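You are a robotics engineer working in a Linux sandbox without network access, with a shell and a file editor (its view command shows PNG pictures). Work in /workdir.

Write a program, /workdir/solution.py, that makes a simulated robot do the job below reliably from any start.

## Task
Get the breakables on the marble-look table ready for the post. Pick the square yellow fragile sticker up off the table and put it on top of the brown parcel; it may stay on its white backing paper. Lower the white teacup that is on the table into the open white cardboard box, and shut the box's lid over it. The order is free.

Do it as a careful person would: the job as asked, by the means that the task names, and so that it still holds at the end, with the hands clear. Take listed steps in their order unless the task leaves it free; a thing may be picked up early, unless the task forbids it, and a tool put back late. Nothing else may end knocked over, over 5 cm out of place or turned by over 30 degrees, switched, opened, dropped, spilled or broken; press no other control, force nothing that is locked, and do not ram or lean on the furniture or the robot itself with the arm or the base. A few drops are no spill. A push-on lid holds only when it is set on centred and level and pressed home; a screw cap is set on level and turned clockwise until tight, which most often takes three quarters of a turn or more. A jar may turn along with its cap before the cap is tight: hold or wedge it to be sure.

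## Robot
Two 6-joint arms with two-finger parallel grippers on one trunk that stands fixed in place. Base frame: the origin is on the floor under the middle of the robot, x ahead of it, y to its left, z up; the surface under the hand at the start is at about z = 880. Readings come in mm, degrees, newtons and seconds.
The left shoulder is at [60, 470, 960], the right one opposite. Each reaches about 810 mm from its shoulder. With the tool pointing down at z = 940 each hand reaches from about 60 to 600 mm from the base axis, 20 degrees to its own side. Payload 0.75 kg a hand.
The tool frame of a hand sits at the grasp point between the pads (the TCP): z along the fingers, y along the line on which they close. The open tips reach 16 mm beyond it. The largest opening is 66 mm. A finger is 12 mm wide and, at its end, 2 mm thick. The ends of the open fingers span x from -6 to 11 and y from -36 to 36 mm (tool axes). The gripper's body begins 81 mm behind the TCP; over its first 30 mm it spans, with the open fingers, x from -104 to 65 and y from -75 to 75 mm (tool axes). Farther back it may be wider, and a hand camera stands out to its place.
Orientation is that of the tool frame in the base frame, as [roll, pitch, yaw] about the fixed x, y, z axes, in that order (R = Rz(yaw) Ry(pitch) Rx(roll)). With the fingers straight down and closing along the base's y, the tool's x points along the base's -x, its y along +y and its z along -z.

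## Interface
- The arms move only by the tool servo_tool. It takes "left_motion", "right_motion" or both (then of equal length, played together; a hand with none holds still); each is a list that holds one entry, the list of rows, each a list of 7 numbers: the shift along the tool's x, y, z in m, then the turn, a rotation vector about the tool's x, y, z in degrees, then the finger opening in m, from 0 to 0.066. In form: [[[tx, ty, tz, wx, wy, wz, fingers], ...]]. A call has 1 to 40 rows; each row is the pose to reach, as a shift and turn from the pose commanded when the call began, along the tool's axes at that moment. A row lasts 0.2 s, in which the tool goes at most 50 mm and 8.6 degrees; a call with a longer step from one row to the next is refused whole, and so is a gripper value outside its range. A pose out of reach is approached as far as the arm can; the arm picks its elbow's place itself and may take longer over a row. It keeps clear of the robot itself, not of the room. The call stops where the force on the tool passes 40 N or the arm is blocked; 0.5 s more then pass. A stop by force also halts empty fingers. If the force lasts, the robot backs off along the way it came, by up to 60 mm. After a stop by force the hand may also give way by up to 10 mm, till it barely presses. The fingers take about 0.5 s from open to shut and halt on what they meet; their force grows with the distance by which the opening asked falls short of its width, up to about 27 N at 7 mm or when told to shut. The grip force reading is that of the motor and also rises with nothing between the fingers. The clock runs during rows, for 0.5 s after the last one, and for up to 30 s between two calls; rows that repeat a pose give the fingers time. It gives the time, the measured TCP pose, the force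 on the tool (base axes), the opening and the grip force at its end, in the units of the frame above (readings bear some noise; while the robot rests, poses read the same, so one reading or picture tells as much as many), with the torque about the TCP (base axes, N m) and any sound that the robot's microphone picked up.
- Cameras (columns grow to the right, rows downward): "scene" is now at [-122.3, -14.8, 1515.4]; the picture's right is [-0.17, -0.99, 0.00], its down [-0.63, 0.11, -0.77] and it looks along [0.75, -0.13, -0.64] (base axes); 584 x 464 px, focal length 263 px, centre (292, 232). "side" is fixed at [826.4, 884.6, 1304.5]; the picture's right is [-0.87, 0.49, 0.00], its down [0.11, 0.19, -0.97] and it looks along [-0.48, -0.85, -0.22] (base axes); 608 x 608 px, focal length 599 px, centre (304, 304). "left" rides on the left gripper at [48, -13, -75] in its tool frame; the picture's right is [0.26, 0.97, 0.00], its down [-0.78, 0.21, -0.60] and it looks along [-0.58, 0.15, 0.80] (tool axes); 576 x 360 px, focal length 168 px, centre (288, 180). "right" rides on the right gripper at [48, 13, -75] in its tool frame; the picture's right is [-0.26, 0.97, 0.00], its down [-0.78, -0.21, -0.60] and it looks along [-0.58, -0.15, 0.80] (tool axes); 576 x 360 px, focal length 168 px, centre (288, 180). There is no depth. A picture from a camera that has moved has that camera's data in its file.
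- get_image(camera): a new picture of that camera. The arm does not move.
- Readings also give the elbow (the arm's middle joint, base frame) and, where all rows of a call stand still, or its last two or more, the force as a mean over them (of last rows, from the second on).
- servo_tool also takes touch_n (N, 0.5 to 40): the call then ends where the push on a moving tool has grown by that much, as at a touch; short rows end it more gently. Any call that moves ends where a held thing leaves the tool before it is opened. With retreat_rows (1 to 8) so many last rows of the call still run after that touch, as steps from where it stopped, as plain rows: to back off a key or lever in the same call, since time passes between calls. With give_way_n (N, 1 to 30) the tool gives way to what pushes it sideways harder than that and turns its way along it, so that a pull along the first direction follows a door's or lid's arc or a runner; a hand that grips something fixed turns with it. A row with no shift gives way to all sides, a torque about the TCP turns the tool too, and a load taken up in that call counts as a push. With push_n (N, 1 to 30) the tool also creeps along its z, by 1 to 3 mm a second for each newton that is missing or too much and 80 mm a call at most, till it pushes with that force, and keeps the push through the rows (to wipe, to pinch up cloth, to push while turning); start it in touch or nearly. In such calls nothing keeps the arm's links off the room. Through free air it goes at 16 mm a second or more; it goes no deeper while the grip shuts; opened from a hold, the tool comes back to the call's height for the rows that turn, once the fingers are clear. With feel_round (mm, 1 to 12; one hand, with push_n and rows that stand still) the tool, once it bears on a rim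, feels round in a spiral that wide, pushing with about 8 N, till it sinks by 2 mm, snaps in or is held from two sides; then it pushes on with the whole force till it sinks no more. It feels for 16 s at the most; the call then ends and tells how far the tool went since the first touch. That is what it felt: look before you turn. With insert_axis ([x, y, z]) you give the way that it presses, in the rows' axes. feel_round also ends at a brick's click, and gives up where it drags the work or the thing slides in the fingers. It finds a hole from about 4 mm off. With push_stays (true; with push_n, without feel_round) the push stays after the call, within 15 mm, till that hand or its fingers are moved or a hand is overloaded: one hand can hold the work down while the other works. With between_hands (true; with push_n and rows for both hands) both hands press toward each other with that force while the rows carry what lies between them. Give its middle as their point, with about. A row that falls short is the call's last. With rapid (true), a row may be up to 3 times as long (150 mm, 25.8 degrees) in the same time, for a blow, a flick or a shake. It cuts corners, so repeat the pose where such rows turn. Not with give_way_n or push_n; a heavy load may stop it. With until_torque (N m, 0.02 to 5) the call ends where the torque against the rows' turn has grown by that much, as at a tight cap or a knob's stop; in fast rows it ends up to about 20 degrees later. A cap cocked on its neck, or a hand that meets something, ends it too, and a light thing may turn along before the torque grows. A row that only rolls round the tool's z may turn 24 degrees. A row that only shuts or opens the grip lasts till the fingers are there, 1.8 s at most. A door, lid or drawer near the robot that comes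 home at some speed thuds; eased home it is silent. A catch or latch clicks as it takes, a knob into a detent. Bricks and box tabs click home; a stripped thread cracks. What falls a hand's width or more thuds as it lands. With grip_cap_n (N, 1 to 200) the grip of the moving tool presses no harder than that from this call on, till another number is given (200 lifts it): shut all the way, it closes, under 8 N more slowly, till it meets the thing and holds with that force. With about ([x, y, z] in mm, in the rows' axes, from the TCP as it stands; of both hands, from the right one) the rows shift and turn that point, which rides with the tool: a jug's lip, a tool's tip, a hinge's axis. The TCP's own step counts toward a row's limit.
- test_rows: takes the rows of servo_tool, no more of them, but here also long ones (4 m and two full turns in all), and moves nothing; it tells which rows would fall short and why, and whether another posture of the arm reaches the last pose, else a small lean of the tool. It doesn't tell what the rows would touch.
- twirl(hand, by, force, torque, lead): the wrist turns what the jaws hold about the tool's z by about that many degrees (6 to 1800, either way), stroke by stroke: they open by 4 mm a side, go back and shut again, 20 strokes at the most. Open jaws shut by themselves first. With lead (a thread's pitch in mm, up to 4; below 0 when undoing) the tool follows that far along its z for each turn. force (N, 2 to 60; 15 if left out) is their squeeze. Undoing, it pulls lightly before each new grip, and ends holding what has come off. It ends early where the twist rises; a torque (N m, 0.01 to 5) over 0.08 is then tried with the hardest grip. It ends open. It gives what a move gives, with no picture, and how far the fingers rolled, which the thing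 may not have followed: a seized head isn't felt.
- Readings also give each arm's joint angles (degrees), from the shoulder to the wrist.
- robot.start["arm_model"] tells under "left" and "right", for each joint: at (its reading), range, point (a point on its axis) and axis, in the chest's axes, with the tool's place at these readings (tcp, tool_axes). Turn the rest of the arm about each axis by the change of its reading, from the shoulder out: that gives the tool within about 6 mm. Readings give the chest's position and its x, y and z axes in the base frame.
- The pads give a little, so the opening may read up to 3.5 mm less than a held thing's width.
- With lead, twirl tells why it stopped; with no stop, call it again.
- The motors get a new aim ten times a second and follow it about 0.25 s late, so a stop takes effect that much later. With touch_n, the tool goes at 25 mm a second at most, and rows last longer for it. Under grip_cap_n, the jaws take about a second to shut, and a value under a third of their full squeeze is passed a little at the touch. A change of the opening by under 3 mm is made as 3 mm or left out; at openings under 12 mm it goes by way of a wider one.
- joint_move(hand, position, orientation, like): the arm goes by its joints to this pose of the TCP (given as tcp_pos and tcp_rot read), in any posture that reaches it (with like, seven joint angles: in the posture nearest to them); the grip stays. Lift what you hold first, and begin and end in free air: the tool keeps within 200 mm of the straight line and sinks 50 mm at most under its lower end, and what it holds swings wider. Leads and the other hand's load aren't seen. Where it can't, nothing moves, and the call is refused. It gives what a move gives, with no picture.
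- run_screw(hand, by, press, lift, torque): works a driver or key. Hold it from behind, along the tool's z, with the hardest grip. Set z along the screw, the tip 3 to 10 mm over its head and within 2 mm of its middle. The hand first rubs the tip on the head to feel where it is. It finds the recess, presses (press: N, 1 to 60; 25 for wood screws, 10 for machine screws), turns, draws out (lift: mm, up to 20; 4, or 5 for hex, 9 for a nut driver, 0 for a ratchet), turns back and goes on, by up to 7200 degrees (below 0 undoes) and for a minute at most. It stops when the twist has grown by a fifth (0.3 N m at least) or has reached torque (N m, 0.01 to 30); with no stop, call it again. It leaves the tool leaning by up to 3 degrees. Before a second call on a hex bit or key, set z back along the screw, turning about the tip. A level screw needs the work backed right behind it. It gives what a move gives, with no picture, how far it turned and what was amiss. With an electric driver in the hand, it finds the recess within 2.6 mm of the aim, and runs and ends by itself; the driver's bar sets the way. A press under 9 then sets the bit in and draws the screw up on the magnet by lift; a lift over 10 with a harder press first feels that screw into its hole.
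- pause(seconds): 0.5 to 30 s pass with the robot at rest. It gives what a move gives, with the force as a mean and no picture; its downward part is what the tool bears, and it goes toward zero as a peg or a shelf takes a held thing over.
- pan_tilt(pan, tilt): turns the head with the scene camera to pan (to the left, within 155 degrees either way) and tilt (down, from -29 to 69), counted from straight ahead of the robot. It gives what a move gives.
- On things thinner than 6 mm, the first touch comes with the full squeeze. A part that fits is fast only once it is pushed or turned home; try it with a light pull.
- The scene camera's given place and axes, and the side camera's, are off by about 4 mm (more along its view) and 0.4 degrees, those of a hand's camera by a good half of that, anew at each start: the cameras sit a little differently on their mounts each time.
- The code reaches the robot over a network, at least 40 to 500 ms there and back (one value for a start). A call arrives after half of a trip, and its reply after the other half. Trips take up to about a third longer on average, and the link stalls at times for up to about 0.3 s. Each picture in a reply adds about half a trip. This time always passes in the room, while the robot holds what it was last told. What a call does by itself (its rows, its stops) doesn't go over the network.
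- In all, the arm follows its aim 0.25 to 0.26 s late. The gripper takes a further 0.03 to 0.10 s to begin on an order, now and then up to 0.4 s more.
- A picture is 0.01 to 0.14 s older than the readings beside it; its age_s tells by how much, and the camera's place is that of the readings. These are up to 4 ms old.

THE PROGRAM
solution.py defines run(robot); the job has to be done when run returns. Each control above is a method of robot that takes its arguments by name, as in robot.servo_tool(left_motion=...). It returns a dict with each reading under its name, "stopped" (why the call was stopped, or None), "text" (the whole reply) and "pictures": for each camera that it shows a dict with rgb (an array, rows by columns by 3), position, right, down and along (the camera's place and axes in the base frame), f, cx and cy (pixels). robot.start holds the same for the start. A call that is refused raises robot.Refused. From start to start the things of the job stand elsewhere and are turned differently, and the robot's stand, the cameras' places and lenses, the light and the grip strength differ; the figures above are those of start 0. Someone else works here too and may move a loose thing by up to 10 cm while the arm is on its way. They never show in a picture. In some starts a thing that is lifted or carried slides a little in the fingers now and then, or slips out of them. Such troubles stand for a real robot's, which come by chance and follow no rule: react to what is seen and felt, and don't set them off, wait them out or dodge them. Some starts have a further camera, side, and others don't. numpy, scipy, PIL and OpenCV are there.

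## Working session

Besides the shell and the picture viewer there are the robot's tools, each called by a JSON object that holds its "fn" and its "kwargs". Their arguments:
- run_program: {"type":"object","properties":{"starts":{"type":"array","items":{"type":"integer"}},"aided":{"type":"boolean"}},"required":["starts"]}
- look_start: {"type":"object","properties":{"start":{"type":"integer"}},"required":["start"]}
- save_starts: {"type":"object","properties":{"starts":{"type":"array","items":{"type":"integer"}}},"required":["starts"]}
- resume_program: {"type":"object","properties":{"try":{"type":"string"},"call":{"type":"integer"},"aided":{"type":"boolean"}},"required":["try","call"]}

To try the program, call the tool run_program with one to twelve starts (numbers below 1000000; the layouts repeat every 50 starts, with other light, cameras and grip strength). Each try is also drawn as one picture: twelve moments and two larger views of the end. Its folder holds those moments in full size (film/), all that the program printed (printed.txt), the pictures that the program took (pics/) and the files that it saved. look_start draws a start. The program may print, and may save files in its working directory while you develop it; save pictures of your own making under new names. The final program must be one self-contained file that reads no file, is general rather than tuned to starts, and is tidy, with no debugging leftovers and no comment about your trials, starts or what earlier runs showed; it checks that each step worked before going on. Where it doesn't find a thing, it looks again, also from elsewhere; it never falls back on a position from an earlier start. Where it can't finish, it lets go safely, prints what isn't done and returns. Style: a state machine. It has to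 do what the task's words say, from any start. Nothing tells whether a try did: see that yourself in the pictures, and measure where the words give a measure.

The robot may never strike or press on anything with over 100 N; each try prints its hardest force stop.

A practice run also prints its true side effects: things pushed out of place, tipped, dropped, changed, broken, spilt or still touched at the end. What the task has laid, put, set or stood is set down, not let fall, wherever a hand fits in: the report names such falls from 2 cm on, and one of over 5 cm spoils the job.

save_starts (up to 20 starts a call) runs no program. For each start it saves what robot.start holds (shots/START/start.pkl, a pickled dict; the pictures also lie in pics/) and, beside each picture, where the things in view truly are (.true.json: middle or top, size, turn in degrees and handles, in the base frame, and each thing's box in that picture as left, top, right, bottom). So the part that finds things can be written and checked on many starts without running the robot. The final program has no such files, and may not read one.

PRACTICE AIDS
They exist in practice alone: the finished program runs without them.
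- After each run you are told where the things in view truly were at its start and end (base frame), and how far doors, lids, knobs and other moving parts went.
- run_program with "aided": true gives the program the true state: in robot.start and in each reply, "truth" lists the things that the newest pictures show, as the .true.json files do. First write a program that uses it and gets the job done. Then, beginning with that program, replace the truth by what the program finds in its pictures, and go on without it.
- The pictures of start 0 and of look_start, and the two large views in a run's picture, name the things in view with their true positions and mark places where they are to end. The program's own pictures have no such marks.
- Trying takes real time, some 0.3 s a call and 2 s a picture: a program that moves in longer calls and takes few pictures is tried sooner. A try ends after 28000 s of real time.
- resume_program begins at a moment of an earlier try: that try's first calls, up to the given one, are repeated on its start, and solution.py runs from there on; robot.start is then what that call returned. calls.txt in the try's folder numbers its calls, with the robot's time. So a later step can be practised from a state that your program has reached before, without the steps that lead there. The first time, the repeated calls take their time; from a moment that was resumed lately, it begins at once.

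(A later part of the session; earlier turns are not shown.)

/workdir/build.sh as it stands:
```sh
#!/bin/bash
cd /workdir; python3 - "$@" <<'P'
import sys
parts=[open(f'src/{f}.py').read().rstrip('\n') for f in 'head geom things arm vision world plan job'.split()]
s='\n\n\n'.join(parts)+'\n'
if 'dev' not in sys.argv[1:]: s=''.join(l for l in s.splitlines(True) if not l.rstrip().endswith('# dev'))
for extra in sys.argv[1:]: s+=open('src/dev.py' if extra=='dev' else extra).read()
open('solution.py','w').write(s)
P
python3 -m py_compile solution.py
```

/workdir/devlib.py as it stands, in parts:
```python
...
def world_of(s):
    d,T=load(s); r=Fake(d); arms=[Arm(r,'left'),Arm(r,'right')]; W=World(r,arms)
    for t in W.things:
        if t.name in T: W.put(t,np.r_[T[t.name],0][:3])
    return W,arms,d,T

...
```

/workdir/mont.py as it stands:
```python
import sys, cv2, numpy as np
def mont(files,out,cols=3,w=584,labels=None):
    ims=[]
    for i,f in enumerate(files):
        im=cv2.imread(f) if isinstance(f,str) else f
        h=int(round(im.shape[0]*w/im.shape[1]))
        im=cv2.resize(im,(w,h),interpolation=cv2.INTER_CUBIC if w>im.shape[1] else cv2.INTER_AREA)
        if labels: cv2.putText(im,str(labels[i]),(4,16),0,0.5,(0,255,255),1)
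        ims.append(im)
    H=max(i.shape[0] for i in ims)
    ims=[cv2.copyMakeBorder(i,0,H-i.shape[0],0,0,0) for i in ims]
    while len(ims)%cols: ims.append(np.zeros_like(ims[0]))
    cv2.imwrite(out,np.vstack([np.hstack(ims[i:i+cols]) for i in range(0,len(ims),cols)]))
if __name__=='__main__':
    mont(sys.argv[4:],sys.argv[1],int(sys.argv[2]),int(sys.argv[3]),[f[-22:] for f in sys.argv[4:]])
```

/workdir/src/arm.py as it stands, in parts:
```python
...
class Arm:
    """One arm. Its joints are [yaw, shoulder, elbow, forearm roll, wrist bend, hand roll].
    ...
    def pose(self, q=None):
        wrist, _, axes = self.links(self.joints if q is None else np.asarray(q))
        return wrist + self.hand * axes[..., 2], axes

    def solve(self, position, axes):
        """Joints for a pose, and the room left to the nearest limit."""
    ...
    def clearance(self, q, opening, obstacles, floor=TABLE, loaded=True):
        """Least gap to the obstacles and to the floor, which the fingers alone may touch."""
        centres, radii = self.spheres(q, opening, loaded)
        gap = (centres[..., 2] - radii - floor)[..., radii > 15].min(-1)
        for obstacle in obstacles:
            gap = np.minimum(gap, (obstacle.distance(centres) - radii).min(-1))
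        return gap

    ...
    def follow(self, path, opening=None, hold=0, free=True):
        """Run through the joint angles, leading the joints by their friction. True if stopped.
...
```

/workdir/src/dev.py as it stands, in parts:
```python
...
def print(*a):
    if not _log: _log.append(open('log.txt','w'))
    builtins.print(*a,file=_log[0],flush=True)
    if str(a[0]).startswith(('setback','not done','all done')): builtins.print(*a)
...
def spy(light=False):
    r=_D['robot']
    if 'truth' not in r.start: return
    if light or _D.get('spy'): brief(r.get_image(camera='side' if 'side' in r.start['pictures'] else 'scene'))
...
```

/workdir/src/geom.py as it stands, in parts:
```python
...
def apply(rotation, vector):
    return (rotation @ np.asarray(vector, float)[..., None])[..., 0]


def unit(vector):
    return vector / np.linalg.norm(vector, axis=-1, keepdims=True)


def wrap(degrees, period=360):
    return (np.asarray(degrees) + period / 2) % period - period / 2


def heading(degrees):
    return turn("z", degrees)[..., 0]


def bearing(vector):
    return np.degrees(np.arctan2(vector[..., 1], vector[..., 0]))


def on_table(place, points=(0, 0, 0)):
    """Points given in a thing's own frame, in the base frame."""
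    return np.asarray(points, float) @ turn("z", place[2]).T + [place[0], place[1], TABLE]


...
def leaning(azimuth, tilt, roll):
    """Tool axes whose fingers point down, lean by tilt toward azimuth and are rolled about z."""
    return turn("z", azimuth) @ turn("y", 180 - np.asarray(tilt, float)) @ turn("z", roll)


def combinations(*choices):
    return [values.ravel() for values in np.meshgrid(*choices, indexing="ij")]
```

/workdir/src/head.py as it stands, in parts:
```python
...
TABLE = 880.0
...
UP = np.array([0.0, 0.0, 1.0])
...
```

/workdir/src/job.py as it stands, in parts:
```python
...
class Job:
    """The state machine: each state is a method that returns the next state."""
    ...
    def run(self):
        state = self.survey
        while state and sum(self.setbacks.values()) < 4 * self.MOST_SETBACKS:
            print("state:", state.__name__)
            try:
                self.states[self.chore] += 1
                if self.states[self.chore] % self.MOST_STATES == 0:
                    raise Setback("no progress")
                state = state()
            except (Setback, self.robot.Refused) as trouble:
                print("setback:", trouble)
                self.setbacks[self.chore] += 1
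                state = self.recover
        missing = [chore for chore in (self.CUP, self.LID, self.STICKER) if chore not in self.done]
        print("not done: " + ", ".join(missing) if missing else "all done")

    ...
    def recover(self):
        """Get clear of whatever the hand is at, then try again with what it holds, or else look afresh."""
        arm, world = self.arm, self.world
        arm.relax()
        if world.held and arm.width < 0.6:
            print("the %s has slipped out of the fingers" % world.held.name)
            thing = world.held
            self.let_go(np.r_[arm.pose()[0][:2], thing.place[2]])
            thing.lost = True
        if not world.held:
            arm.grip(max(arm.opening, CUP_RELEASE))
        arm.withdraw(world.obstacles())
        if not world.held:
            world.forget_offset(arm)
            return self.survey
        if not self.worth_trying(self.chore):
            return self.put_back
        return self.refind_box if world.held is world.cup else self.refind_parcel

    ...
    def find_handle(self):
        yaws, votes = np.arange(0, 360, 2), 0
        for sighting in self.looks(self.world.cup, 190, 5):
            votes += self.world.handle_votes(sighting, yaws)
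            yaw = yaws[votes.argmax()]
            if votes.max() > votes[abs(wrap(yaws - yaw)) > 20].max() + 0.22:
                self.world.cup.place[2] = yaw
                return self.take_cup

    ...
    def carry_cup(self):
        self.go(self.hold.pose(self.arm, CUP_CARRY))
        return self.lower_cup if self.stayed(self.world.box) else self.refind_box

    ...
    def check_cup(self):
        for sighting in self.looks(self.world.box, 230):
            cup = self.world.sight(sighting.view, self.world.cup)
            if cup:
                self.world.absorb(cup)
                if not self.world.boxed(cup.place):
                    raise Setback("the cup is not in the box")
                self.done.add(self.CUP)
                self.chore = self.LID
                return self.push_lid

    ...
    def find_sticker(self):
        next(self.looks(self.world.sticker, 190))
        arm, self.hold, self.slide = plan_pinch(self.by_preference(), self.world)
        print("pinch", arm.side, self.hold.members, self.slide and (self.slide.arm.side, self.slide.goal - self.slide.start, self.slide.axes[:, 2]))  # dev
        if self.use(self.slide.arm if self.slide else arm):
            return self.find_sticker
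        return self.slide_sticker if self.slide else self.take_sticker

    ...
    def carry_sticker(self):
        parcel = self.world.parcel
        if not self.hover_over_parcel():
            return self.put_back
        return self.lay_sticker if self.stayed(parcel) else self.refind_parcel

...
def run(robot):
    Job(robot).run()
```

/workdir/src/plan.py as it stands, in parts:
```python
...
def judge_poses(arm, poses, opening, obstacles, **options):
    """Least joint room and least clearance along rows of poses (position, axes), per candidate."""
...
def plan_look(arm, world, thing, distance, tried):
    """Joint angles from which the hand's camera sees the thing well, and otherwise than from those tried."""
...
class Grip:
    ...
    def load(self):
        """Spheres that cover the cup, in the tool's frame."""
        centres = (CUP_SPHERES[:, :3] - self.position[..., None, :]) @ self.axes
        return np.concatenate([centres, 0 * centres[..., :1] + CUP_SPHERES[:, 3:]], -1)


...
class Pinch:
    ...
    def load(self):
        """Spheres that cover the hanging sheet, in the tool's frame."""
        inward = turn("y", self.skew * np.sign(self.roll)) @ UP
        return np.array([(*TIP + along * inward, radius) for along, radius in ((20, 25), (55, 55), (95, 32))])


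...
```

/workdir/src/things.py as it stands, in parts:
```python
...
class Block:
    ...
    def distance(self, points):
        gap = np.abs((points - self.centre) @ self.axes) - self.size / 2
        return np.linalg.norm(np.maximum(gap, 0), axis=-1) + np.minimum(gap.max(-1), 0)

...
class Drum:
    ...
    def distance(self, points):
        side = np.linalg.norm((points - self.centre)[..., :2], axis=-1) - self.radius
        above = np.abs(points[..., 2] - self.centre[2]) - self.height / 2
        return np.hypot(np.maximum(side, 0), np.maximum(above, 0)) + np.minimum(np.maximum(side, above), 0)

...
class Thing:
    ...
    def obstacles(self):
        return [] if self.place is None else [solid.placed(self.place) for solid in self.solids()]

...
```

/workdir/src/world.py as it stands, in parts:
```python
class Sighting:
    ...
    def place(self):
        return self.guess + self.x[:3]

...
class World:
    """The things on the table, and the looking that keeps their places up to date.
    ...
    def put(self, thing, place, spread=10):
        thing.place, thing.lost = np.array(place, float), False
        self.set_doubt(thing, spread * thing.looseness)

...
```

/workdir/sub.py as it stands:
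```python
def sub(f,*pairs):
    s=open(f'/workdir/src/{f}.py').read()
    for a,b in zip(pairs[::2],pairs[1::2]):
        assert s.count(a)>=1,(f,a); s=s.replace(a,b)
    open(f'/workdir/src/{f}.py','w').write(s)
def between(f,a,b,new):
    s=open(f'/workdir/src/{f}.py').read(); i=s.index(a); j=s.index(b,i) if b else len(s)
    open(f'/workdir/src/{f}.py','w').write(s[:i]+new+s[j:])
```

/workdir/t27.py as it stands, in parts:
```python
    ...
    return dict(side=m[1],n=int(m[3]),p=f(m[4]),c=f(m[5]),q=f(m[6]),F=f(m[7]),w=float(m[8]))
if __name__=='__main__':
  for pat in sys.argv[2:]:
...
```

```bash
cd /workdir && cat > sim.py <<'E'
# kinematic dry run of the whole job on synthetic layouts: python3 sim.py first last   (seed<0: real layout -seed-1)
from devlib import *
import builtins,re,traceback
from multiprocessing import Pool
src=''.join(l for l in open('/workdir/src/job.py') if not l.strip().startswith('spy('))
exec(src)
D0,_=load(0)
def gap_of(t,u):
    pts=np.random.default_rng(0).uniform(-130,130,(20000,3))*[1,1,.7]+on_table(t.place,(0,0,90))
    ins=np.min([o.distance(pts) for o in t.obstacles()],0)<1.5
    return np.min([o.distance(pts[ins]) for o in u.obstacles()])
def layout(seed,W):
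    if seed<0:
        T=load(-seed-1)[1]
        for t in W.things:
            W.put(t,np.r_[T.get(t.name,[700,400]),0][:3])
        return
    g=np.random.default_rng(seed); sh=np.array([60,-470]); d=lambda a,b:np.hypot(*(a[:2]-b[:2]))
    while True:
        b=g.uniform((340,-490,-180),(640,40,180)); c=g.uniform((230,-520,-180),(405,-120,180)); p=g.uniform((255,-180,-90),(450,375,90))
        s=np.array([g.choice([500,550]),g.choice([-30,20,70,120,170,220]),137.4]); t=g.uniform((630,300,0),(760,440,0))
        if not(455<d(b,sh)<645 and 220<d(c,sh)<430 and 155<d(b,c)<340 and 148<d(p,s)<250 and d(b,p)>235 and d(b,s)>160 and d(p,c)>220 and d(t,s)>150): continue
        for th,pl in zip(W.things,(p,b,t,c,s)): W.put(th,pl)
        sp=on_table(s,(0,0,5))
        if gap_of(W.cup,W.box)>35 and gap_of(W.parcel,W.box)>30 and min(o.distance(sp) for o in W.obstacles())>75: break
    for th,pr in((W.cup,.35),(W.parcel,.15)):
        if g.random()<pr:
            old=th.place
            for _ in range(50):
                th.place=old+g.uniform(50,100)*heading(g.uniform(0,360))+g.uniform(-30,30)*UP
                if th.place[0]>245 and th.place[1]>-560 and min(gap_of(th,u) for u in(W.box,W.parcel,W.cup) if u is not th)>20 and min(o.distance(sp) for o in W.obstacles())>70: break
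            else: th.place=old
class Rob(Fake):
    class Refused(Exception): pass
    def pan_tilt(s,**k): pass
class Seen: view=None
def one(seed):
    log=[]; globals()['print']=lambda *a:log.append(' '.join(map(str,a)))
    World.calibrate_eye=lambda *a:None
    J=Job(Rob(D0)); W=J.world; layout(seed,W); worst={}
    info=' '.join(f'{t.name[0]}{t.place.round().astype(int)}' for t in W.things if t is not W.tape).replace('  ',' ')
    def command(a,aims,openings,patience=6):
        aims=np.array(aims); st=log and [l for l in log if l.startswith('state')][-1][7:]
        room=np.minimum(aims-a.LOW,a.HIGH-aims).min()
        if room<-4: worst['room '+st]=min(worst.get('room '+st,0),round(room))
        skip={'take_cup':(W.cup,),'lower_cup':(W.cup,W.box),'push_lid':(W.box,),'lay_sticker':(W.parcel,),'slide_sticker':(W.parcel,)*(W.sticker.lift>0)}.get(st,())
        g=min(a.clearance(q,w,W.obstacles(*skip),floor=TABLE-(30 if 'sticker' in st else 0),loaded=st not in('take_cup','lower_cup','take_sticker','lay_sticker')) for q,w in zip(aims,openings))
        if g<3: worst[st]=min(worst.get(st,9),round(g))
        a.aim=aims[-1]; a.reading=aims[-1].copy(); a.opening=openings[-1]; a.width=max(a.opening,2.5); a.force=np.zeros(3); return False
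    Arm.command=command
    def sink(a,pose_at,goal,**k):
        h=a.pose()[0][2]-pose_at(0)[0][2]
        a.follow([a.solve(*pose_at(x))[0] for x in np.linspace(h,2,8)]); return 2
    Arm.sink=sink
    for a in J.arms: a.lag_rising*=0; a.lag_falling*=0
    W.survey=lambda *a,**k:list(W.things); W.inspect=lambda *a,**k:Seen()
    W.sight=lambda v,t:t; W.absorb=lambda s:None
    W.handle_votes=lambda s,yaws:1.*(abs(wrap(yaws-W.cup.place[2]))<1.1)
    t0=time.time()
    try: J.run()
    except Exception: log.append('setback: CRASH '+traceback.format_exc()[-400:])
    sb=Counter(l[9:] for l in log if l.startswith('setback')); sts=Counter(l[7:] for l in log if l.startswith('state'))
    odd={k:v for k,v in sts.items() if (k=='push_lid' and v>2) or (k=='slide_sticker' and v>1) or k=='put_back'}
    return seed,info,dict(sb),worst,odd,log[-1],log
if __name__=='__main__':
    a=list(map(int,sys.argv[1:])); seeds=range(*a) if len(a)==2 else a
    with Pool(2) as p:
        for seed,info,sb,worst,odd,last,log in p.imap(one,seeds):
            if len(a)==1: builtins.print('\n'.join(log))
            if sb or worst or odd or last!='all done': builtins.print(seed,info,sb,worst,odd,last,flush=True)
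    builtins.print('finished',len(seeds))
E
export OMP_NUM_THREADS=1; time python3 sim.py -40 0
```

```text
-40 p[337 55 61] b[ 559 -305 100] c[ 319 -358 -71] s[550 70 137] {'CRASH ", line 46, in command\n    skip={\'take_cup\':(W.cup,),\'lower_cup\':(W.cup,W.box),\'push_lid\':(W.box,),\'lay_sticker\':(W.parcel,),\'slide_sticker\':(W.parcel,)*(W.sticker.lift>0)}.get(st,())\n                                                                                                                      ~~~~~~~~~~~^^~~~~~~~~~~~~~~~~~\nTypeError: can\'t multiply sequence by non-int of type \'numpy.bool\'\n': 1} {} {} setback: CRASH ", line 46, in command
    skip={'take_cup':(W.cup,),'lower_cup':(W.cup,W.box),'push_lid':(W.box,),'lay_sticker':(W.parcel,),'slide_sticker':(W.parcel,)*(W.sticker.lift>0)}.get(st,())
                                                                                                                      ~~~~~~~~~~~^^~~~~~~~~~~~~~~~~~
TypeError: can't multiply sequence by non-int of type 'numpy.bool'

-39 p[ 288 170 -177] b[ 597 -186 -47] c[ 264 -131  43] s[500 120 137] {'no place to look at the box from': 6, 'CRASH ", line 46, in command\n    skip={\'take_cup\':(W.cup,),\'lower_cup\':(W.cup,W.box),\'push_lid\':(W.box,),\'lay_sticker\':(W.parcel,),\'slide_sticker\':(W.parcel,)*(W.sticker.lift>0)}.get(st,())\n                                                                                                                      ~~~~~~~~~~~^^~~~~~~~~~~~~~~~~~\nTypeError: can\'t multiply sequence by non-int of type \'numpy.bool\'\n': 1} {} {} setback: CRASH ", line 46, in command
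    skip={'take_cup':(W.cup,),'lower_cup':(W.cup,W.box),'push_lid':(W.box,),'lay_sticker':(W.parcel,),'slide_sticker':(W.parcel,)*(W.sticker.lift>0)}.get(st,())
                                                                                                                      ~~~~~~~~~~~^^~~~~~~~~~~~~~~~~~
TypeError: can't multiply sequence by non-int of type 'numpy.bool'

-38 p[289 -94 10] b[ 508 -251 -112] c[ 294 -378 167] s[500 -30 137] {'CRASH ", line 46, in command\n    skip={\'take_cup\':(W.cup,),\'lower_cup\':(W.cup,W.box),\'push_lid\':(W.box,),\'lay_sticker\':(W.parcel,),\'slide_sticker\':(W.parcel,)*(W.sticker.lift>0)}.get(st,())\n                                                                                                                      ~~~~~~~~~~~^^~~~~~~~~~~~~~~~~~\nTypeError: can\'t multiply sequence by non-int of type \'numpy.bool\'\n': 1} {} {} setback: CRASH ", line 46, in command
    skip={'take_cup':(W.cup,),'lower_cup':(W.cup,W.box),'push_lid':(W.box,),'lay_sticker':(W.parcel,),'slide_sticker':(W.parcel,)*(W.sticker.lift>0)}.get(st,())
                                                                                                                      ~~~~~~~~~~~^^~~~~~~~~~~~~~~~~~
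TypeError: can't multiply sequence by non-int of type 'numpy.bool'

-37 p[325 136 34] b[ 512 -370 -135] c[ 309 -393 -126] s[500 -30 137] {'CRASH ", line 46, in command\n    skip={\'take_cup\':(W.cup,),\'lower_cup\':(W.cup,W.box),\'push_lid\':(W.box,),\'lay_sticker\':(W.parcel,),\'slide_sticker\':(W.parcel,)*(W.sticker.lift>0)}.get(st,())\n                                                                                                                      ~~~~~~~~~~~^^~~~~~~~~~~~~~~~~~\nTypeError: can\'t multiply sequence by non-int of type \'numpy.bool\'\n': 1} {} {} setback: CRASH ", line 46, in command
    skip={'take_cup':(W.cup,),'lower_cup':(W.cup,W.box),'push_lid':(W.box,),'lay_sticker':(W.parcel,),'slide_sticker':(W.parcel,)*(W.sticker.lift>0)}.get(st,())
                                                                                                                      ~~~~~~~~~~~^^~~~~~~~~~~~~~~~~~
TypeError: can't multiply sequence by non-int of type 'numpy.bool'

-36 p[292 -76 150] b[ 551 -264 -21] c[ 380 -428 -138] s[500 20 137] {'CRASH ", line 46, in command\n    skip={\'take_cup\':(W.cup,),\'lower_cup\':(W.cup,W.box),\'push_lid\':(W.box,),\'lay_sticker\':(W.parcel,),\'slide_sticker\':(W.parcel,)*(W.sticker.lift>0)}.get(st,())\n                                                                                                                      ~~~~~~~~~~~^^~~~~~~~~~~~~~~~~~\nTypeError: can\'t multiply sequence by non-int of type \'numpy.bool\'\n': 1} {} {} setback: CRASH ", line 46, in command
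    skip={'take_cup':(W.cup,),'lower_cup':(W.cup,W.box),'push_lid':(W.box,),'lay_sticker':(W.parcel,),'slide_sticker':(W.parcel,)*(W.sticker.lift>0)}.get(st,())
                                                                                                                      ~~~~~~~~~~~^^~~~~~~~~~~~~~~~~~
TypeError: can't multiply sequence by non-int of type 'numpy.bool'

-35 p[297 38 64] b[ 617 -389  2] c[ 354 -442 122] s[500 20 137] {'CRASH ", line 46, in command\n    skip={\'take_cup\':(W.cup,),\'lower_cup\':(W.cup,W.box),\'push_lid\':(W.box,),\'lay_sticker\':(W.parcel,),\'slide_sticker\':(W.parcel,)*(W.sticker.lift>0)}.get(st,())\n                                                                                                                      ~~~~~~~~~~~^^~~~~~~~~~~~~~~~~~\nTypeError: can\'t multiply sequence by non-int of type \'numpy.bool\'\n': 1} {} {} setback: CRASH ", line 46, in command
    skip={'take_cup':(W.cup,),'lower_cup':(W.cup,W.box),'push_lid':(W.box,),'lay_sticker':(W.parcel,),'slide_sticker':(W.parcel,)*(W.sticker.lift>0)}.get(st,())
                                                                                                                      ~~~~~~~~~~~^^~~~~~~~~~~~~~~~~~
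TypeError: can't multiply sequence by non-int of type 'numpy.bool'

-34 p[317 100 63] b[ 456 -211  59] c[ 274 -381 -114] s[500 20 137] {'CRASH ", line 46, in command\n    skip={\'take_cup\':(W.cup,),\'lower_cup\':(W.cup,W.box),\'push_lid\':(W.box,),\'lay_sticker\':(W.parcel,),\'slide_sticker\':(W.parcel,)*(W.sticker.lift>0)}.get(st,())\n                                                                                                                      ~~~~~~~~~~~^^~~~~~~~~~~~~~~~~~\nTypeError: can\'t multiply sequence by non-int of type \'numpy.bool\'\n': 1} {} {} setback: CRASH ", line 46, in command
    skip={'take_cup':(W.cup,),'lower_cup':(W.cup,W.box),'push_lid':(W.box,),'lay_sticker':(W.parcel,),'slide_sticker':(W.parcel,)*(W.sticker.lift>0)}.get(st,())
                                                                                                                      ~~~~~~~~~~~^^~~~~~~~~~~~~~~~~~
TypeError: can't multiply sequence by non-int of type 'numpy.bool'

-33 p[256 72 11] b[ 583 -363  89] c[ 270 -396 -60] s[500 20 137] {'CRASH ", line 46, in command\n    skip={\'take_cup\':(W.cup,),\'lower_cup\':(W.cup,W.box),\'push_lid\':(W.box,),\'lay_sticker\':(W.parcel,),\'slide_sticker\':(W.parcel,)*(W.sticker.lift>0)}.get(st,())\n                                                                                                                      ~~~~~~~~~~~^^~~~~~~~~~~~~~~~~~\nTypeError: can\'t multiply sequence by non-int of type \'numpy.bool\'\n': 1} {} {} setback: CRASH ", line 46, in command
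    skip={'take_cup':(W.cup,),'lower_cup':(W.cup,W.box),'push_lid':(W.box,),'lay_sticker':(W.parcel,),'slide_sticker':(W.parcel,)*(W.sticker.lift>0)}.get(st,())
                                                                                                                      ~~~~~~~~~~~^^~~~~~~~~~~~~~~~~~
TypeError: can't multiply sequence by non-int of type 'numpy.bool'

-32 p[298 -55 80] b[ 533 -456  12] c[ 332 -472 -94] s[500 -30 137] {'CRASH ", line 46, in command\n    skip={\'take_cup\':(W.cup,),\'lower_cup\':(W.cup,W.box),\'push_lid\':(W.box,),\'lay_sticker\':(W.parcel,),\'slide_sticker\':(W.parcel,)*(W.sticker.lift>0)}.get(st,())\n                                                                                                                      ~~~~~~~~~~~^^~~~~~~~~~~~~~~~~~\nTypeError: can\'t multiply sequence by non-int of type \'numpy.bool\'\n': 1} {} {} setback: CRASH ", line 46, in command
    skip={'take_cup':(W.cup,),'lower_cup':(W.cup,W.box),'push_lid':(W.box,),'lay_sticker':(W.parcel,),'slide_sticker':(W.parcel,)*(W.sticker.lift>0)}.get(st,())
                                                                                                                      ~~~~~~~~~~~^^~~~~~~~~~~~~~~~~~
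TypeError: can't multiply sequence by non-int of type 'numpy.bool'

-31 p[351 27 169] b[ 535 -215 106] c[ 234 -268 -10] s[500 120 137] {'CRASH ", line 46, in command\n    skip={\'take_cup\':(W.cup,),\'lower_cup\':(W.cup,W.box),\'push_lid\':(W.box,),\'lay_sticker\':(W.parcel,),\'slide_sticker\':(W.parcel,)*(W.sticker.lift>0)}.get(st,())\n                                                                                                                      ~~~~~~~~~~~^^~~~~~~~~~~~~~~~~~\nTypeError: can\'t multiply sequence by non-int of type \'numpy.bool\'\n': 1} {'carry_sticker': -3} {} setback: CRASH ", line 46, in command
    skip={'take_cup':(W.cup,),'lower_cup':(W.cup,W.box),'push_lid':(W.box,),'lay_sticker':(W.parcel,),'slide_sticker':(W.parcel,)*(W.sticker.lift>0)}.get(st,())
                                                                                                                      ~~~~~~~~~~~^^~~~~~~~~~~~~~~~~~
TypeError: can't multiply sequence by non-int of type 'numpy.bool'

-30 p[299 170 81] b[439 -22 80] c[ 259 -121 177] s[500 220 137] {'CRASH ", line 46, in command\n    skip={\'take_cup\':(W.cup,),\'lower_cup\':(W.cup,W.box),\'push_lid\':(W.box,),\'lay_sticker\':(W.parcel,),\'slide_sticker\':(W.parcel,)*(W.sticker.lift>0)}.get(st,())\n                                                                                                                      ~~~~~~~~~~~^^~~~~~~~~~~~~~~~~~\nTypeError: can\'t multiply sequence by non-int of type \'numpy.bool\'\n': 1} {} {} setback: CRASH ", line 46, in command
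    skip={'take_cup':(W.cup,),'lower_cup':(W.cup,W.box),'push_lid':(W.box,),'lay_sticker':(W.parcel,),'slide_sticker':(W.parcel,)*(W.sticker.lift>0)}.get(st,())
                                                                                                                      ~~~~~~~~~~~^^~~~~~~~~~~~~~~~~~
TypeError: can't multiply sequence by non-int of type 'numpy.bool'

-29 p[332 178 179] b[ 531 -338 -174] c[ 324 -407 -74] s[500 20 137] {'CRASH ", line 46, in command\n    skip={\'take_cup\':(W.cup,),\'lower_cup\':(W.cup,W.box),\'push_lid\':(W.box,),\'lay_sticker\':(W.parcel,),\'slide_sticker\':(W.parcel,)*(W.sticker.lift>0)}.get(st,())\n                                                                                                                      ~~~~~~~~~~~^^~~~~~~~~~~~~~~~~~\nTypeError: can\'t multiply sequence by non-int of type \'numpy.bool\'\n': 1} {} {} setback: CRASH ", line 46, in command
    skip={'take_cup':(W.cup,),'lower_cup':(W.cup,W.box),'push_lid':(W.box,),'lay_sticker':(W.parcel,),'slide_sticker':(W.parcel,)*(W.sticker.lift>0)}.get(st,())
                                                                                                                      ~~~~~~~~~~~^^~~~~~~~~~~~~~~~~~
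TypeError: can't multiply sequence by non-int of type 'numpy.bool'

-28 p[332 27 -88] b[ 504 -273 -27] c[ 318 -421 137] s[500 20 137] {'CRASH ", line 46, in command\n    skip={\'take_cup\':(W.cup,),\'lower_cup\':(W.cup,W.box),\'push_lid\':(W.box,),\'lay_sticker\':(W.parcel,),\'slide_sticker\':(W.parcel,)*(W.sticker.lift>0)}.get(st,())\n                                                                                                                      ~~~~~~~~~~~^^~~~~~~~~~~~~~~~~~\nTypeError: can\'t multiply sequence by non-int of type \'numpy.bool\'\n': 1} {} {} setback: CRASH ", line 46, in command
    skip={'take_cup':(W.cup,),'lower_cup':(W.cup,W.box),'push_lid':(W.box,),'lay_sticker':(W.parcel,),'slide_sticker':(W.parcel,)*(W.sticker.lift>0)}.get(st,())
                                                                                                                      ~~~~~~~~~~~^^~~~~~~~~~~~~~~~~~
TypeError: can't multiply sequence by non-int of type 'numpy.bool'

-27 p[360 236 -10] b[ 503 -178  63] c[ 348 -159  85] s[500 70 137] {'CRASH ", line 46, in command\n    skip={\'take_cup\':(W.cup,),\'lower_cup\':(W.cup,W.box),\'push_lid\':(W.box,),\'lay_sticker\':(W.parcel,),\'slide_sticker\':(W.parcel,)*(W.sticker.lift>0)}.get(st,())\n                                                                                                                      ~~~~~~~~~~~^^~~~~~~~~~~~~~~~~~\nTypeError: can\'t multiply sequence by non-int of type \'numpy.bool\'\n': 1} {} {} setback: CRASH ", line 46, in command
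    skip={'take_cup':(W.cup,),'lower_cup':(W.cup,W.box),'push_lid':(W.box,),'lay_sticker':(W.parcel,),'slide_sticker':(W.parcel,)*(W.sticker.lift>0)}.get(st,())
                                                                                                                      ~~~~~~~~~~~^^~~~~~~~~~~~~~~~~~
TypeError: can't multiply sequence by non-int of type 'numpy.bool'

-26 p[284 103 36] b[ 536 -107  78] c[ 358 -330 169] s[500 120 137] {'CRASH ", line 46, in command\n    skip={\'take_cup\':(W.cup,),\'lower_cup\':(W.cup,W.box),\'push_lid\':(W.box,),\'lay_sticker\':(W.parcel,),\'slide_sticker\':(W.parcel,)*(W.sticker.lift>0)}.get(st,())\n                                                                                                                      ~~~~~~~~~~~^^~~~~~~~~~~~~~~~~~\nTypeError: can\'t multiply sequence by non-int of type \'numpy.bool\'\n': 1} {} {} setback: CRASH ", line 46, in command
    skip={'take_cup':(W.cup,),'lower_cup':(W.cup,W.box),'push_lid':(W.box,),'lay_sticker':(W.parcel,),'slide_sticker':(W.parcel,)*(W.sticker.lift>0)}.get(st,())
                                                                                                                      ~~~~~~~~~~~^^~~~~~~~~~~~~~~~~~
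TypeError: can't multiply sequence by non-int of type 'numpy.bool'

-25 p[324 371 18] b[449 39 92] c[ 345 -188  87] s[500 220 137] {'CRASH ", line 46, in command\n    skip={\'take_cup\':(W.cup,),\'lower_cup\':(W.cup,W.box),\'push_lid\':(W.box,),\'lay_sticker\':(W.parcel,),\'slide_sticker\':(W.parcel,)*(W.sticker.lift>0)}.get(st,())\n                                                                                                                      ~~~~~~~~~~~^^~~~~~~~~~~~~~~~~~\nTypeError: can\'t multiply sequence by non-int of type \'numpy.bool\'\n': 1} {} {} setback: CRASH ", line 46, in command
    skip={'take_cup':(W.cup,),'lower_cup':(W.cup,W.box),'push_lid':(W.box,),'lay_sticker':(W.parcel,),'slide_sticker':(W.parcel,)*(W.sticker.lift>0)}.get(st,())
                                                                                                                      ~~~~~~~~~~~^^~~~~~~~~~~~~~~~~~
TypeError: can't multiply sequence by non-int of type 'numpy.bool'

-24 p[ 427 -176 -67] b[ 529 -435 -63] c[ 323 -489  -2] s[550 -30 137] {'CRASH ", line 46, in command\n    skip={\'take_cup\':(W.cup,),\'lower_cup\':(W.cup,W.box),\'push_lid\':(W.box,),\'lay_sticker\':(W.parcel,),\'slide_sticker\':(W.parcel,)*(W.sticker.lift>0)}.get(st,())\n                                                                                                                      ~~~~~~~~~~~^^~~~~~~~~~~~~~~~~~\nTypeError: can\'t multiply sequence by non-int of type \'numpy.bool\'\n': 1} {} {} setback: CRASH ", line 46, in command
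< truncated lines 82-121 >
...ake_cup\':(W.cup,),\'lower_cup\':(W.cup,W.box),\'push_lid\':(W.box,),\'lay_sticker\':(W.parcel,),\'slide_sticker\':(W.parcel,)*(W.sticker.lift>0)}.get(st,())\n                                                                                                                      ~~~~~~~~~~~^^~~~~~~~~~~~~~~~~~\nTypeError: can\'t multiply sequence by non-int of type \'numpy.bool\'\n': 1} {} {} setback: CRASH ", line 46, in command
    skip={'take_cup':(W.cup,),'lower_cup':(W.cup,W.box),'push_lid':(W.box,),'lay_sticker':(W.parcel,),'slide_sticker':(W.parcel,)*(W.sticker.lift>0)}.get(st,())
                                                                                                                      ~~~~~~~~~~~^^~~~~~~~~~~~~~~~~~
TypeError: can't multiply sequence by non-int of type 'numpy.bool'

-15 p[ 319 -136 105] b[ 547 -484  3] c[ 336 -377 169] s[500 -30 137] {'CRASH ", line 46, in command\n    skip={\'take_cup\':(W.cup,),\'lower_cup\':(W.cup,W.box),\'push_lid\':(W.box,),\'lay_sticker\':(W.parcel,),\'slide_sticker\':(W.parcel,)*(W.sticker.lift>0)}.get(st,())\n                                                                                                                      ~~~~~~~~~~~^^~~~~~~~~~~~~~~~~~\nTypeError: can\'t multiply sequence by non-int of type \'numpy.bool\'\n': 1} {} {} setback: CRASH ", line 46, in command
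    skip={'take_cup':(W.cup,),'lower_cup':(W.cup,W.box),'push_lid':(W.box,),'lay_sticker':(W.parcel,),'slide_sticker':(W.parcel,)*(W.sticker.lift>0)}.get(st,())
                                                                                                                      ~~~~~~~~~~~^^~~~~~~~~~~~~~~~~~
TypeError: can't multiply sequence by non-int of type 'numpy.bool'

-14 p[283 135 73] b[392 -85 22] c[ 269 -309  88] s[500 70 137] {'CRASH ", line 46, in command\n    skip={\'take_cup\':(W.cup,),\'lower_cup\':(W.cup,W.box),\'push_lid\':(W.box,),\'lay_sticker\':(W.parcel,),\'slide_sticker\':(W.parcel,)*(W.sticker.lift>0)}.get(st,())\n                                                                                                                      ~~~~~~~~~~~^^~~~~~~~~~~~~~~~~~\nTypeError: can\'t multiply sequence by non-int of type \'numpy.bool\'\n': 1} {} {} setback: CRASH ", line 46, in command
    skip={'take_cup':(W.cup,),'lower_cup':(W.cup,W.box),'push_lid':(W.box,),'lay_sticker':(W.parcel,),'slide_sticker':(W.parcel,)*(W.sticker.lift>0)}.get(st,())
                                                                                                                      ~~~~~~~~~~~^^~~~~~~~~~~~~~~~~~
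TypeError: can't multiply sequence by non-int of type 'numpy.bool'

-13 p[ 392 313 -110] b[514 -44 121] c[ 270 -274  75] s[500 120 137] {'CRASH ", line 46, in command\n    skip={\'take_cup\':(W.cup,),\'lower_cup\':(W.cup,W.box),\'push_lid\':(W.box,),\'lay_sticker\':(W.parcel,),\'slide_sticker\':(W.parcel,)*(W.sticker.lift>0)}.get(st,())\n                                                                                                                      ~~~~~~~~~~~^^~~~~~~~~~~~~~~~~~\nTypeError: can\'t multiply sequence by non-int of type \'numpy.bool\'\n': 1} {} {} setback: CRASH ", line 46, in command
    skip={'take_cup':(W.cup,),'lower_cup':(W.cup,W.box),'push_lid':(W.box,),'lay_sticker':(W.parcel,),'slide_sticker':(W.parcel,)*(W.sticker.lift>0)}.get(st,())
                                                                                                                      ~~~~~~~~~~~^^~~~~~~~~~~~~~~~~~
TypeError: can't multiply sequence by non-int of type 'numpy.bool'

-12 p[303 19 92] b[ 609 -332 -64] c[ 314 -361 -144] s[500 20 137] {'CRASH ", line 46, in command\n    skip={\'take_cup\':(W.cup,),\'lower_cup\':(W.cup,W.box),\'push_lid\':(W.box,),\'lay_sticker\':(W.parcel,),\'slide_sticker\':(W.parcel,)*(W.sticker.lift>0)}.get(st,())\n                                                                                                                      ~~~~~~~~~~~^^~~~~~~~~~~~~~~~~~\nTypeError: can\'t multiply sequence by non-int of type \'numpy.bool\'\n': 1} {} {} setback: CRASH ", line 46, in command
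    skip={'take_cup':(W.cup,),'lower_cup':(W.cup,W.box),'push_lid':(W.box,),'lay_sticker':(W.parcel,),'slide_sticker':(W.parcel,)*(W.sticker.lift>0)}.get(st,())
                                                                                                                      ~~~~~~~~~~~^^~~~~~~~~~~~~~~~~~
TypeError: can't multiply sequence by non-int of type 'numpy.bool'

-11 p[335 83 171] b[ 458 -191 -86] c[ 278 -416  46] s[500 20 137] {'CRASH ", line 46, in command\n    skip={\'take_cup\':(W.cup,),\'lower_cup\':(W.cup,W.box),\'push_lid\':(W.box,),\'lay_sticker\':(W.parcel,),\'slide_sticker\':(W.parcel,)*(W.sticker.lift>0)}.get(st,())\n                                                                                                                      ~~~~~~~~~~~^^~~~~~~~~~~~~~~~~~\nTypeError: can\'t multiply sequence by non-int of type \'numpy.bool\'\n': 1} {} {} setback: CRASH ", line 46, in command
    skip={'take_cup':(W.cup,),'lower_cup':(W.cup,W.box),'push_lid':(W.box,),'lay_sticker':(W.parcel,),'slide_sticker':(W.parcel,)*(W.sticker.lift>0)}.get(st,())
                                                                                                                      ~~~~~~~~~~~^^~~~~~~~~~~~~~~~~~
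TypeError: can't multiply sequence by non-int of type 'numpy.bool'

-10 p[ 424 135 -125] b[ 504 -232 -26] c[ 277 -372  69] s[500 -30 137] {'CRASH ", line 46, in command\n    skip={\'take_cup\':(W.cup,),\'lower_cup\':(W.cup,W.box),\'push_lid\':(W.box,),\'lay_sticker\':(W.parcel,),\'slide_sticker\':(W.parcel,)*(W.sticker.lift>0)}.get(st,())\n                                                                                                                      ~~~~~~~~~~~^^~~~~~~~~~~~~~~~~~\nTypeError: can\'t multiply sequence by non-int of type \'numpy.bool\'\n': 1} {'slide_sticker': -2} {} setback: CRASH ", line 46, in command
    skip={'take_cup':(W.cup,),'lower_cup':(W.cup,W.box),'push_lid':(W.box,),'lay_sticker':(W.parcel,),'slide_sticker':(W.parcel,)*(W.sticker.lift>0)}.get(st,())
                                                                                                                      ~~~~~~~~~~~^^~~~~~~~~~~~~~~~~~
TypeError: can't multiply sequence by non-int of type 'numpy.bool'

-9 p[295 150 179] b[ 547 -227 135] c[ 374 -326 -162] s[500 20 137] {'CRASH ", line 46, in command\n    skip={\'take_cup\':(W.cup,),\'lower_cup\':(W.cup,W.box),\'push_lid\':(W.box,),\'lay_sticker\':(W.parcel,),\'slide_sticker\':(W.parcel,)*(W.sticker.lift>0)}.get(st,())\n                                                                                                                      ~~~~~~~~~~~^^~~~~~~~~~~~~~~~~~\nTypeError: can\'t multiply sequence by non-int of type \'numpy.bool\'\n': 1} {} {} setback: CRASH ", line 46, in command
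    skip={'take_cup':(W.cup,),'lower_cup':(W.cup,W.box),'push_lid':(W.box,),'lay_sticker':(W.parcel,),'slide_sticker':(W.parcel,)*(W.sticker.lift>0)}.get(st,())
                                                                                                                      ~~~~~~~~~~~^^~~~~~~~~~~~~~~~~~
TypeError: can't multiply sequence by non-int of type 'numpy.bool'

-8 p[450 275 85] b[ 504 -251 165] c[ 314 -146 -175] s[500 70 137] {'CRASH ", line 46, in command\n    skip={\'take_cup\':(W.cup,),\'lower_cup\':(W.cup,W.box),\'push_lid\':(W.box,),\'lay_sticker\':(W.parcel,),\'slide_sticker\':(W.parcel,)*(W.sticker.lift>0)}.get(st,())\n                                                                                                                      ~~~~~~~~~~~^^~~~~~~~~~~~~~~~~~\nTypeError: can\'t multiply sequence by non-int of type \'numpy.bool\'\n': 1} {} {} setback: CRASH ", line 46, in command
    skip={'take_cup':(W.cup,),'lower_cup':(W.cup,W.box),'push_lid':(W.box,),'lay_sticker':(W.parcel,),'slide_sticker':(W.parcel,)*(W.sticker.lift>0)}.get(st,())
                                                                                                                      ~~~~~~~~~~~^^~~~~~~~~~~~~~~~~~
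TypeError: can't multiply sequence by non-int of type 'numpy.bool'

-7 p[ 408 -30 -159] b[ 636 -252  22] c[ 381 -424 -178] s[550 20 137] {'CRASH ", line 46, in command\n    skip={\'take_cup\':(W.cup,),\'lower_cup\':(W.cup,W.box),\'push_lid\':(W.box,),\'lay_sticker\':(W.parcel,),\'slide_sticker\':(W.parcel,)*(W.sticker.lift>0)}.get(st,())\n                                                                                                                      ~~~~~~~~~~~^^~~~~~~~~~~~~~~~~~\nTypeError: can\'t multiply sequence by non-int of type \'numpy.bool\'\n': 1} {} {} setback: CRASH ", line 46, in command
    skip={'take_cup':(W.cup,),'lower_cup':(W.cup,W.box),'push_lid':(W.box,),'lay_sticker':(W.parcel,),'slide_sticker':(W.parcel,)*(W.sticker.lift>0)}.get(st,())
                                                                                                                      ~~~~~~~~~~~^^~~~~~~~~~~~~~~~~~
TypeError: can't multiply sequence by non-int of type 'numpy.bool'

-6 p[ 305 327 -137] b[ 409 -24 -114] c[ 263 -195 -68] s[500 220 137] {'CRASH ", line 46, in command\n    skip={\'take_cup\':(W.cup,),\'lower_cup\':(W.cup,W.box),\'push_lid\':(W.box,),\'lay_sticker\':(W.parcel,),\'slide_sticker\':(W.parcel,)*(W.sticker.lift>0)}.get(st,())\n                                                                                                                      ~~~~~~~~~~~^^~~~~~~~~~~~~~~~~~\nTypeError: can\'t multiply sequence by non-int of type \'numpy.bool\'\n': 1} {} {} setback: CRASH ", line 46, in command
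    skip={'take_cup':(W.cup,),'lower_cup':(W.cup,W.box),'push_lid':(W.box,),'lay_sticker':(W.parcel,),'slide_sticker':(W.parcel,)*(W.sticker.lift>0)}.get(st,())
                                                                                                                      ~~~~~~~~~~~^^~~~~~~~~~~~~~~~~~
TypeError: can't multiply sequence by non-int of type 'numpy.bool'

-5 p[ 389  98 -159] b[ 542 -324 134] c[ 320 -375 170] s[550 20 137] {'CRASH ", line 46, in command\n    skip={\'take_cup\':(W.cup,),\'lower_cup\':(W.cup,W.box),\'push_lid\':(W.box,),\'lay_sticker\':(W.parcel,),\'slide_sticker\':(W.parcel,)*(W.sticker.lift>0)}.get(st,())\n                                                                                                                      ~~~~~~~~~~~^^~~~~~~~~~~~~~~~~~\nTypeError: can\'t multiply sequence by non-int of type \'numpy.bool\'\n': 1} {} {} setback: CRASH ", line 46, in command
    skip={'take_cup':(W.cup,),'lower_cup':(W.cup,W.box),'push_lid':(W.box,),'lay_sticker':(W.parcel,),'slide_sticker':(W.parcel,)*(W.sticker.lift>0)}.get(st,())
                                                                                                                      ~~~~~~~~~~~^^~~~~~~~~~~~~~~~~~
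TypeError: can't multiply sequence by non-int of type 'numpy.bool'

-4 p[390 202 96] b[ 517 -284 -70] c[ 335 -221  74] s[550 170 137] {'CRASH ", line 46, in command\n    skip={\'take_cup\':(W.cup,),\'lower_cup\':(W.cup,W.box),\'push_lid\':(W.box,),\'lay_sticker\':(W.parcel,),\'slide_sticker\':(W.parcel,)*(W.sticker.lift>0)}.get(st,())\n                                                                                                                      ~~~~~~~~~~~^^~~~~~~~~~~~~~~~~~\nTypeError: can\'t multiply sequence by non-int of type \'numpy.bool\'\n': 1} {} {} setback: CRASH ", line 46, in command
    skip={'take_cup':(W.cup,),'lower_cup':(W.cup,W.box),'push_lid':(W.box,),'lay_sticker':(W.parcel,),'slide_sticker':(W.parcel,)*(W.sticker.lift>0)}.get(st,())
                                                                                                                      ~~~~~~~~~~~^^~~~~~~~~~~~~~~~~~
TypeError: can't multiply sequence by non-int of type 'numpy.bool'

-3 p[ 446 -169 -73] b[ 573 -469  5] c[ 256 -351  32] s[500 -30 137] {'CRASH ", line 46, in command\n    skip={\'take_cup\':(W.cup,),\'lower_cup\':(W.cup,W.box),\'push_lid\':(W.box,),\'lay_sticker\':(W.parcel,),\'slide_sticker\':(W.parcel,)*(W.sticker.lift>0)}.get(st,())\n                                                                                                                      ~~~~~~~~~~~^^~~~~~~~~~~~~~~~~~\nTypeError: can\'t multiply sequence by non-int of type \'numpy.bool\'\n': 1} {} {} setback: CRASH ", line 46, in command
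    skip={'take_cup':(W.cup,),'lower_cup':(W.cup,W.box),'push_lid':(W.box,),'lay_sticker':(W.parcel,),'slide_sticker':(W.parcel,)*(W.sticker.lift>0)}.get(st,())
                                                                                                                      ~~~~~~~~~~~^^~~~~~~~~~~~~~~~~~
TypeError: can't multiply sequence by non-int of type 'numpy.bool'

-2 p[367 208  2] b[ 340 -107 136] c[ 314 -322 109] s[500 20 137] {'CRASH ", line 46, in command\n    skip={\'take_cup\':(W.cup,),\'lower_cup\':(W.cup,W.box),\'push_lid\':(W.box,),\'lay_sticker\':(W.parcel,),\'slide_sticker\':(W.parcel,)*(W.sticker.lift>0)}.get(st,())\n                                                                                                                      ~~~~~~~~~~~^^~~~~~~~~~~~~~~~~~\nTypeError: can\'t multiply sequence by non-int of type \'numpy.bool\'\n': 1} {} {} setback: CRASH ", line 46, in command
    skip={'take_cup':(W.cup,),'lower_cup':(W.cup,W.box),'push_lid':(W.box,),'lay_sticker':(W.parcel,),'slide_sticker':(W.parcel,)*(W.sticker.lift>0)}.get(st,())
                                                                                                                      ~~~~~~~~~~~^^~~~~~~~~~~~~~~~~~
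TypeError: can't multiply sequence by non-int of type 'numpy.bool'

-1 p[368 88 -82] b[ 602 -355 171] c[ 315 -406 -144] s[550 20 137] {'CRASH ", line 46, in command\n    skip={\'take_cup\':(W.cup,),\'lower_cup\':(W.cup,W.box),\'push_lid\':(W.box,),\'lay_sticker\':(W.parcel,),\'slide_sticker\':(W.parcel,)*(W.sticker.lift>0)}.get(st,())\n                                                                                                                      ~~~~~~~~~~~^^~~~~~~~~~~~~~~~~~\nTypeError: can\'t multiply sequence by non-int of type \'numpy.bool\'\n': 1} {} {} setback: CRASH ", line 46, in command
    skip={'take_cup':(W.cup,),'lower_cup':(W.cup,W.box),'push_lid':(W.box,),'lay_sticker':(W.parcel,),'slide_sticker':(W.parcel,)*(W.sticker.lift>0)}.get(st,())
                                                                                                                      ~~~~~~~~~~~^^~~~~~~~~~~~~~~~~~
TypeError: can't multiply sequence by non-int of type 'numpy.bool'

finished 40
real	7m11.002s
user	14m0.528s
sys	0m4.324s
```

```bash
cd /workdir; sed -i "s/(W.parcel,)\*(W.sticker.lift>0)/(W.parcel,)*bool(W.sticker.lift)/; s/traceback.format_exc()\[-400:\]/traceback.format_exc()[-90:].replace('\\\\n',' ')/" sim.py; export OMP_NUM_THREADS=1; python3 - <<'P' 2>&1 | cut -c1-200 | head -30
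from devlib import *
W,arms,d,T=world_of(38); arm=arms[1]; thing=W.box; distance=230
centre = on_table(thing.place, thing.spots.mean(0))
lean, tilt, roll, stretch, aside = combinations(np.arange(-60, 61, 30), (0, 15, 30, 45), np.arange(-180, 180, 30),(1, 1.25), (0,))
axes = leaning(bearing(centre - arm.shoulder) + lean, tilt, roll)
position = centre - apply(axes, arm.eye + distance * stretch[:, None] * unit(np.array([-0.2, 0, 1])))
room, gap = judge_poses(arm, [(position, axes)], 66, W.obstacles())
print((room>0).sum(), np.sort(gap)[-5:])
try: print(plan_look(arm,W,thing,230,[]))
except Setback as e: print(e)
P
python3 sim.py -39 | cut -c1-150 | head -20
```

```text
175 [144.3 145.5 149.8 150.6 151.7]
[13.8 27.2 51.4 20.7 79.5 16.1]
state: survey
state: choose
state: find_box
state: find_handle
state: take_cup
descent [ 60.   -5.6  -0.8  11.1   1.2 145.6   7.6]
state: carry_cup
state: lower_cup
set down at 2
state: check_cup
state: push_lid
stroke left -1 [-64.  65.   0.] [ 0.5 -0.8 -0.3] 105.0 70
state: check_lid
setback: no place to look at the box from
state: recover
state: survey
state: choose
state: check_lid
setback: no place to look at the box from
state: recover
```

```bash
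cd /workdir && python3 - <<'P'
from sub import *
sub('plan','''    lean, tilt, roll, stretch, aside = combinations(np.arange(-60, 61, 30), (0, 15, 30, 45), np.arange(-180, 180, 30),
                                                    (1, 1.25), (-0.6, 0.6) if world.held else (0,))
''','''    lean, tilt, roll, stretch, aside = combinations(np.arange(-60, 61, 30), np.arange(0, 61, 15), np.arange(-180, 180, 30),
                                                    (1, 1.25, 1.6), (-0.6, 0.6) if world.held else (0,))
''')
P
export OMP_NUM_THREADS=1; time timeout 570 python3 sim.py -40 0 2>&1 | cut -c1-200 | head -40
```

```text
-39 p[ 288 170 -177] b[ 597 -186 -47] c[ 264 -131  43] s[500 120 137] {} {} {'push_lid': 5} all done
-31 p[351 27 169] b[ 535 -215 106] c[ 234 -268 -10] s[500 120 137] {} {'carry_sticker': -3} {} all done
-23 p[348 -39 -11] b[ 555 -244  1] c[ 249 -309  62] s[500 20 137] {} {'carry_sticker': -18} {} all done
-21 p[404 -76 108] b[ 558 -368 -145] c[ 353 -296  34] s[550 70 137] {} {'carry_sticker': 1} {} all done
-20 p[306 161 31] b[ 451 -124 -10] c[ 263 -248 148] s[500 120 137] {} {'carry_sticker': -3} {} all done
-10 p[ 424 135 -125] b[ 504 -232 -26] c[ 277 -372  69] s[500 -30 137] {} {'slide_sticker': -2} {} all done
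finished 40
real	7m59.850s
user	15m38.478s
sys	0m4.808s
```

```bash
cd /workdir && export OMP_NUM_THREADS=1; ./build.sh dev; rm -rf simsrc; (nohup python3 sim.py 0 160 > sim0.txt 2>&1 &) ; sleep 5
```

```text
(no output)
```

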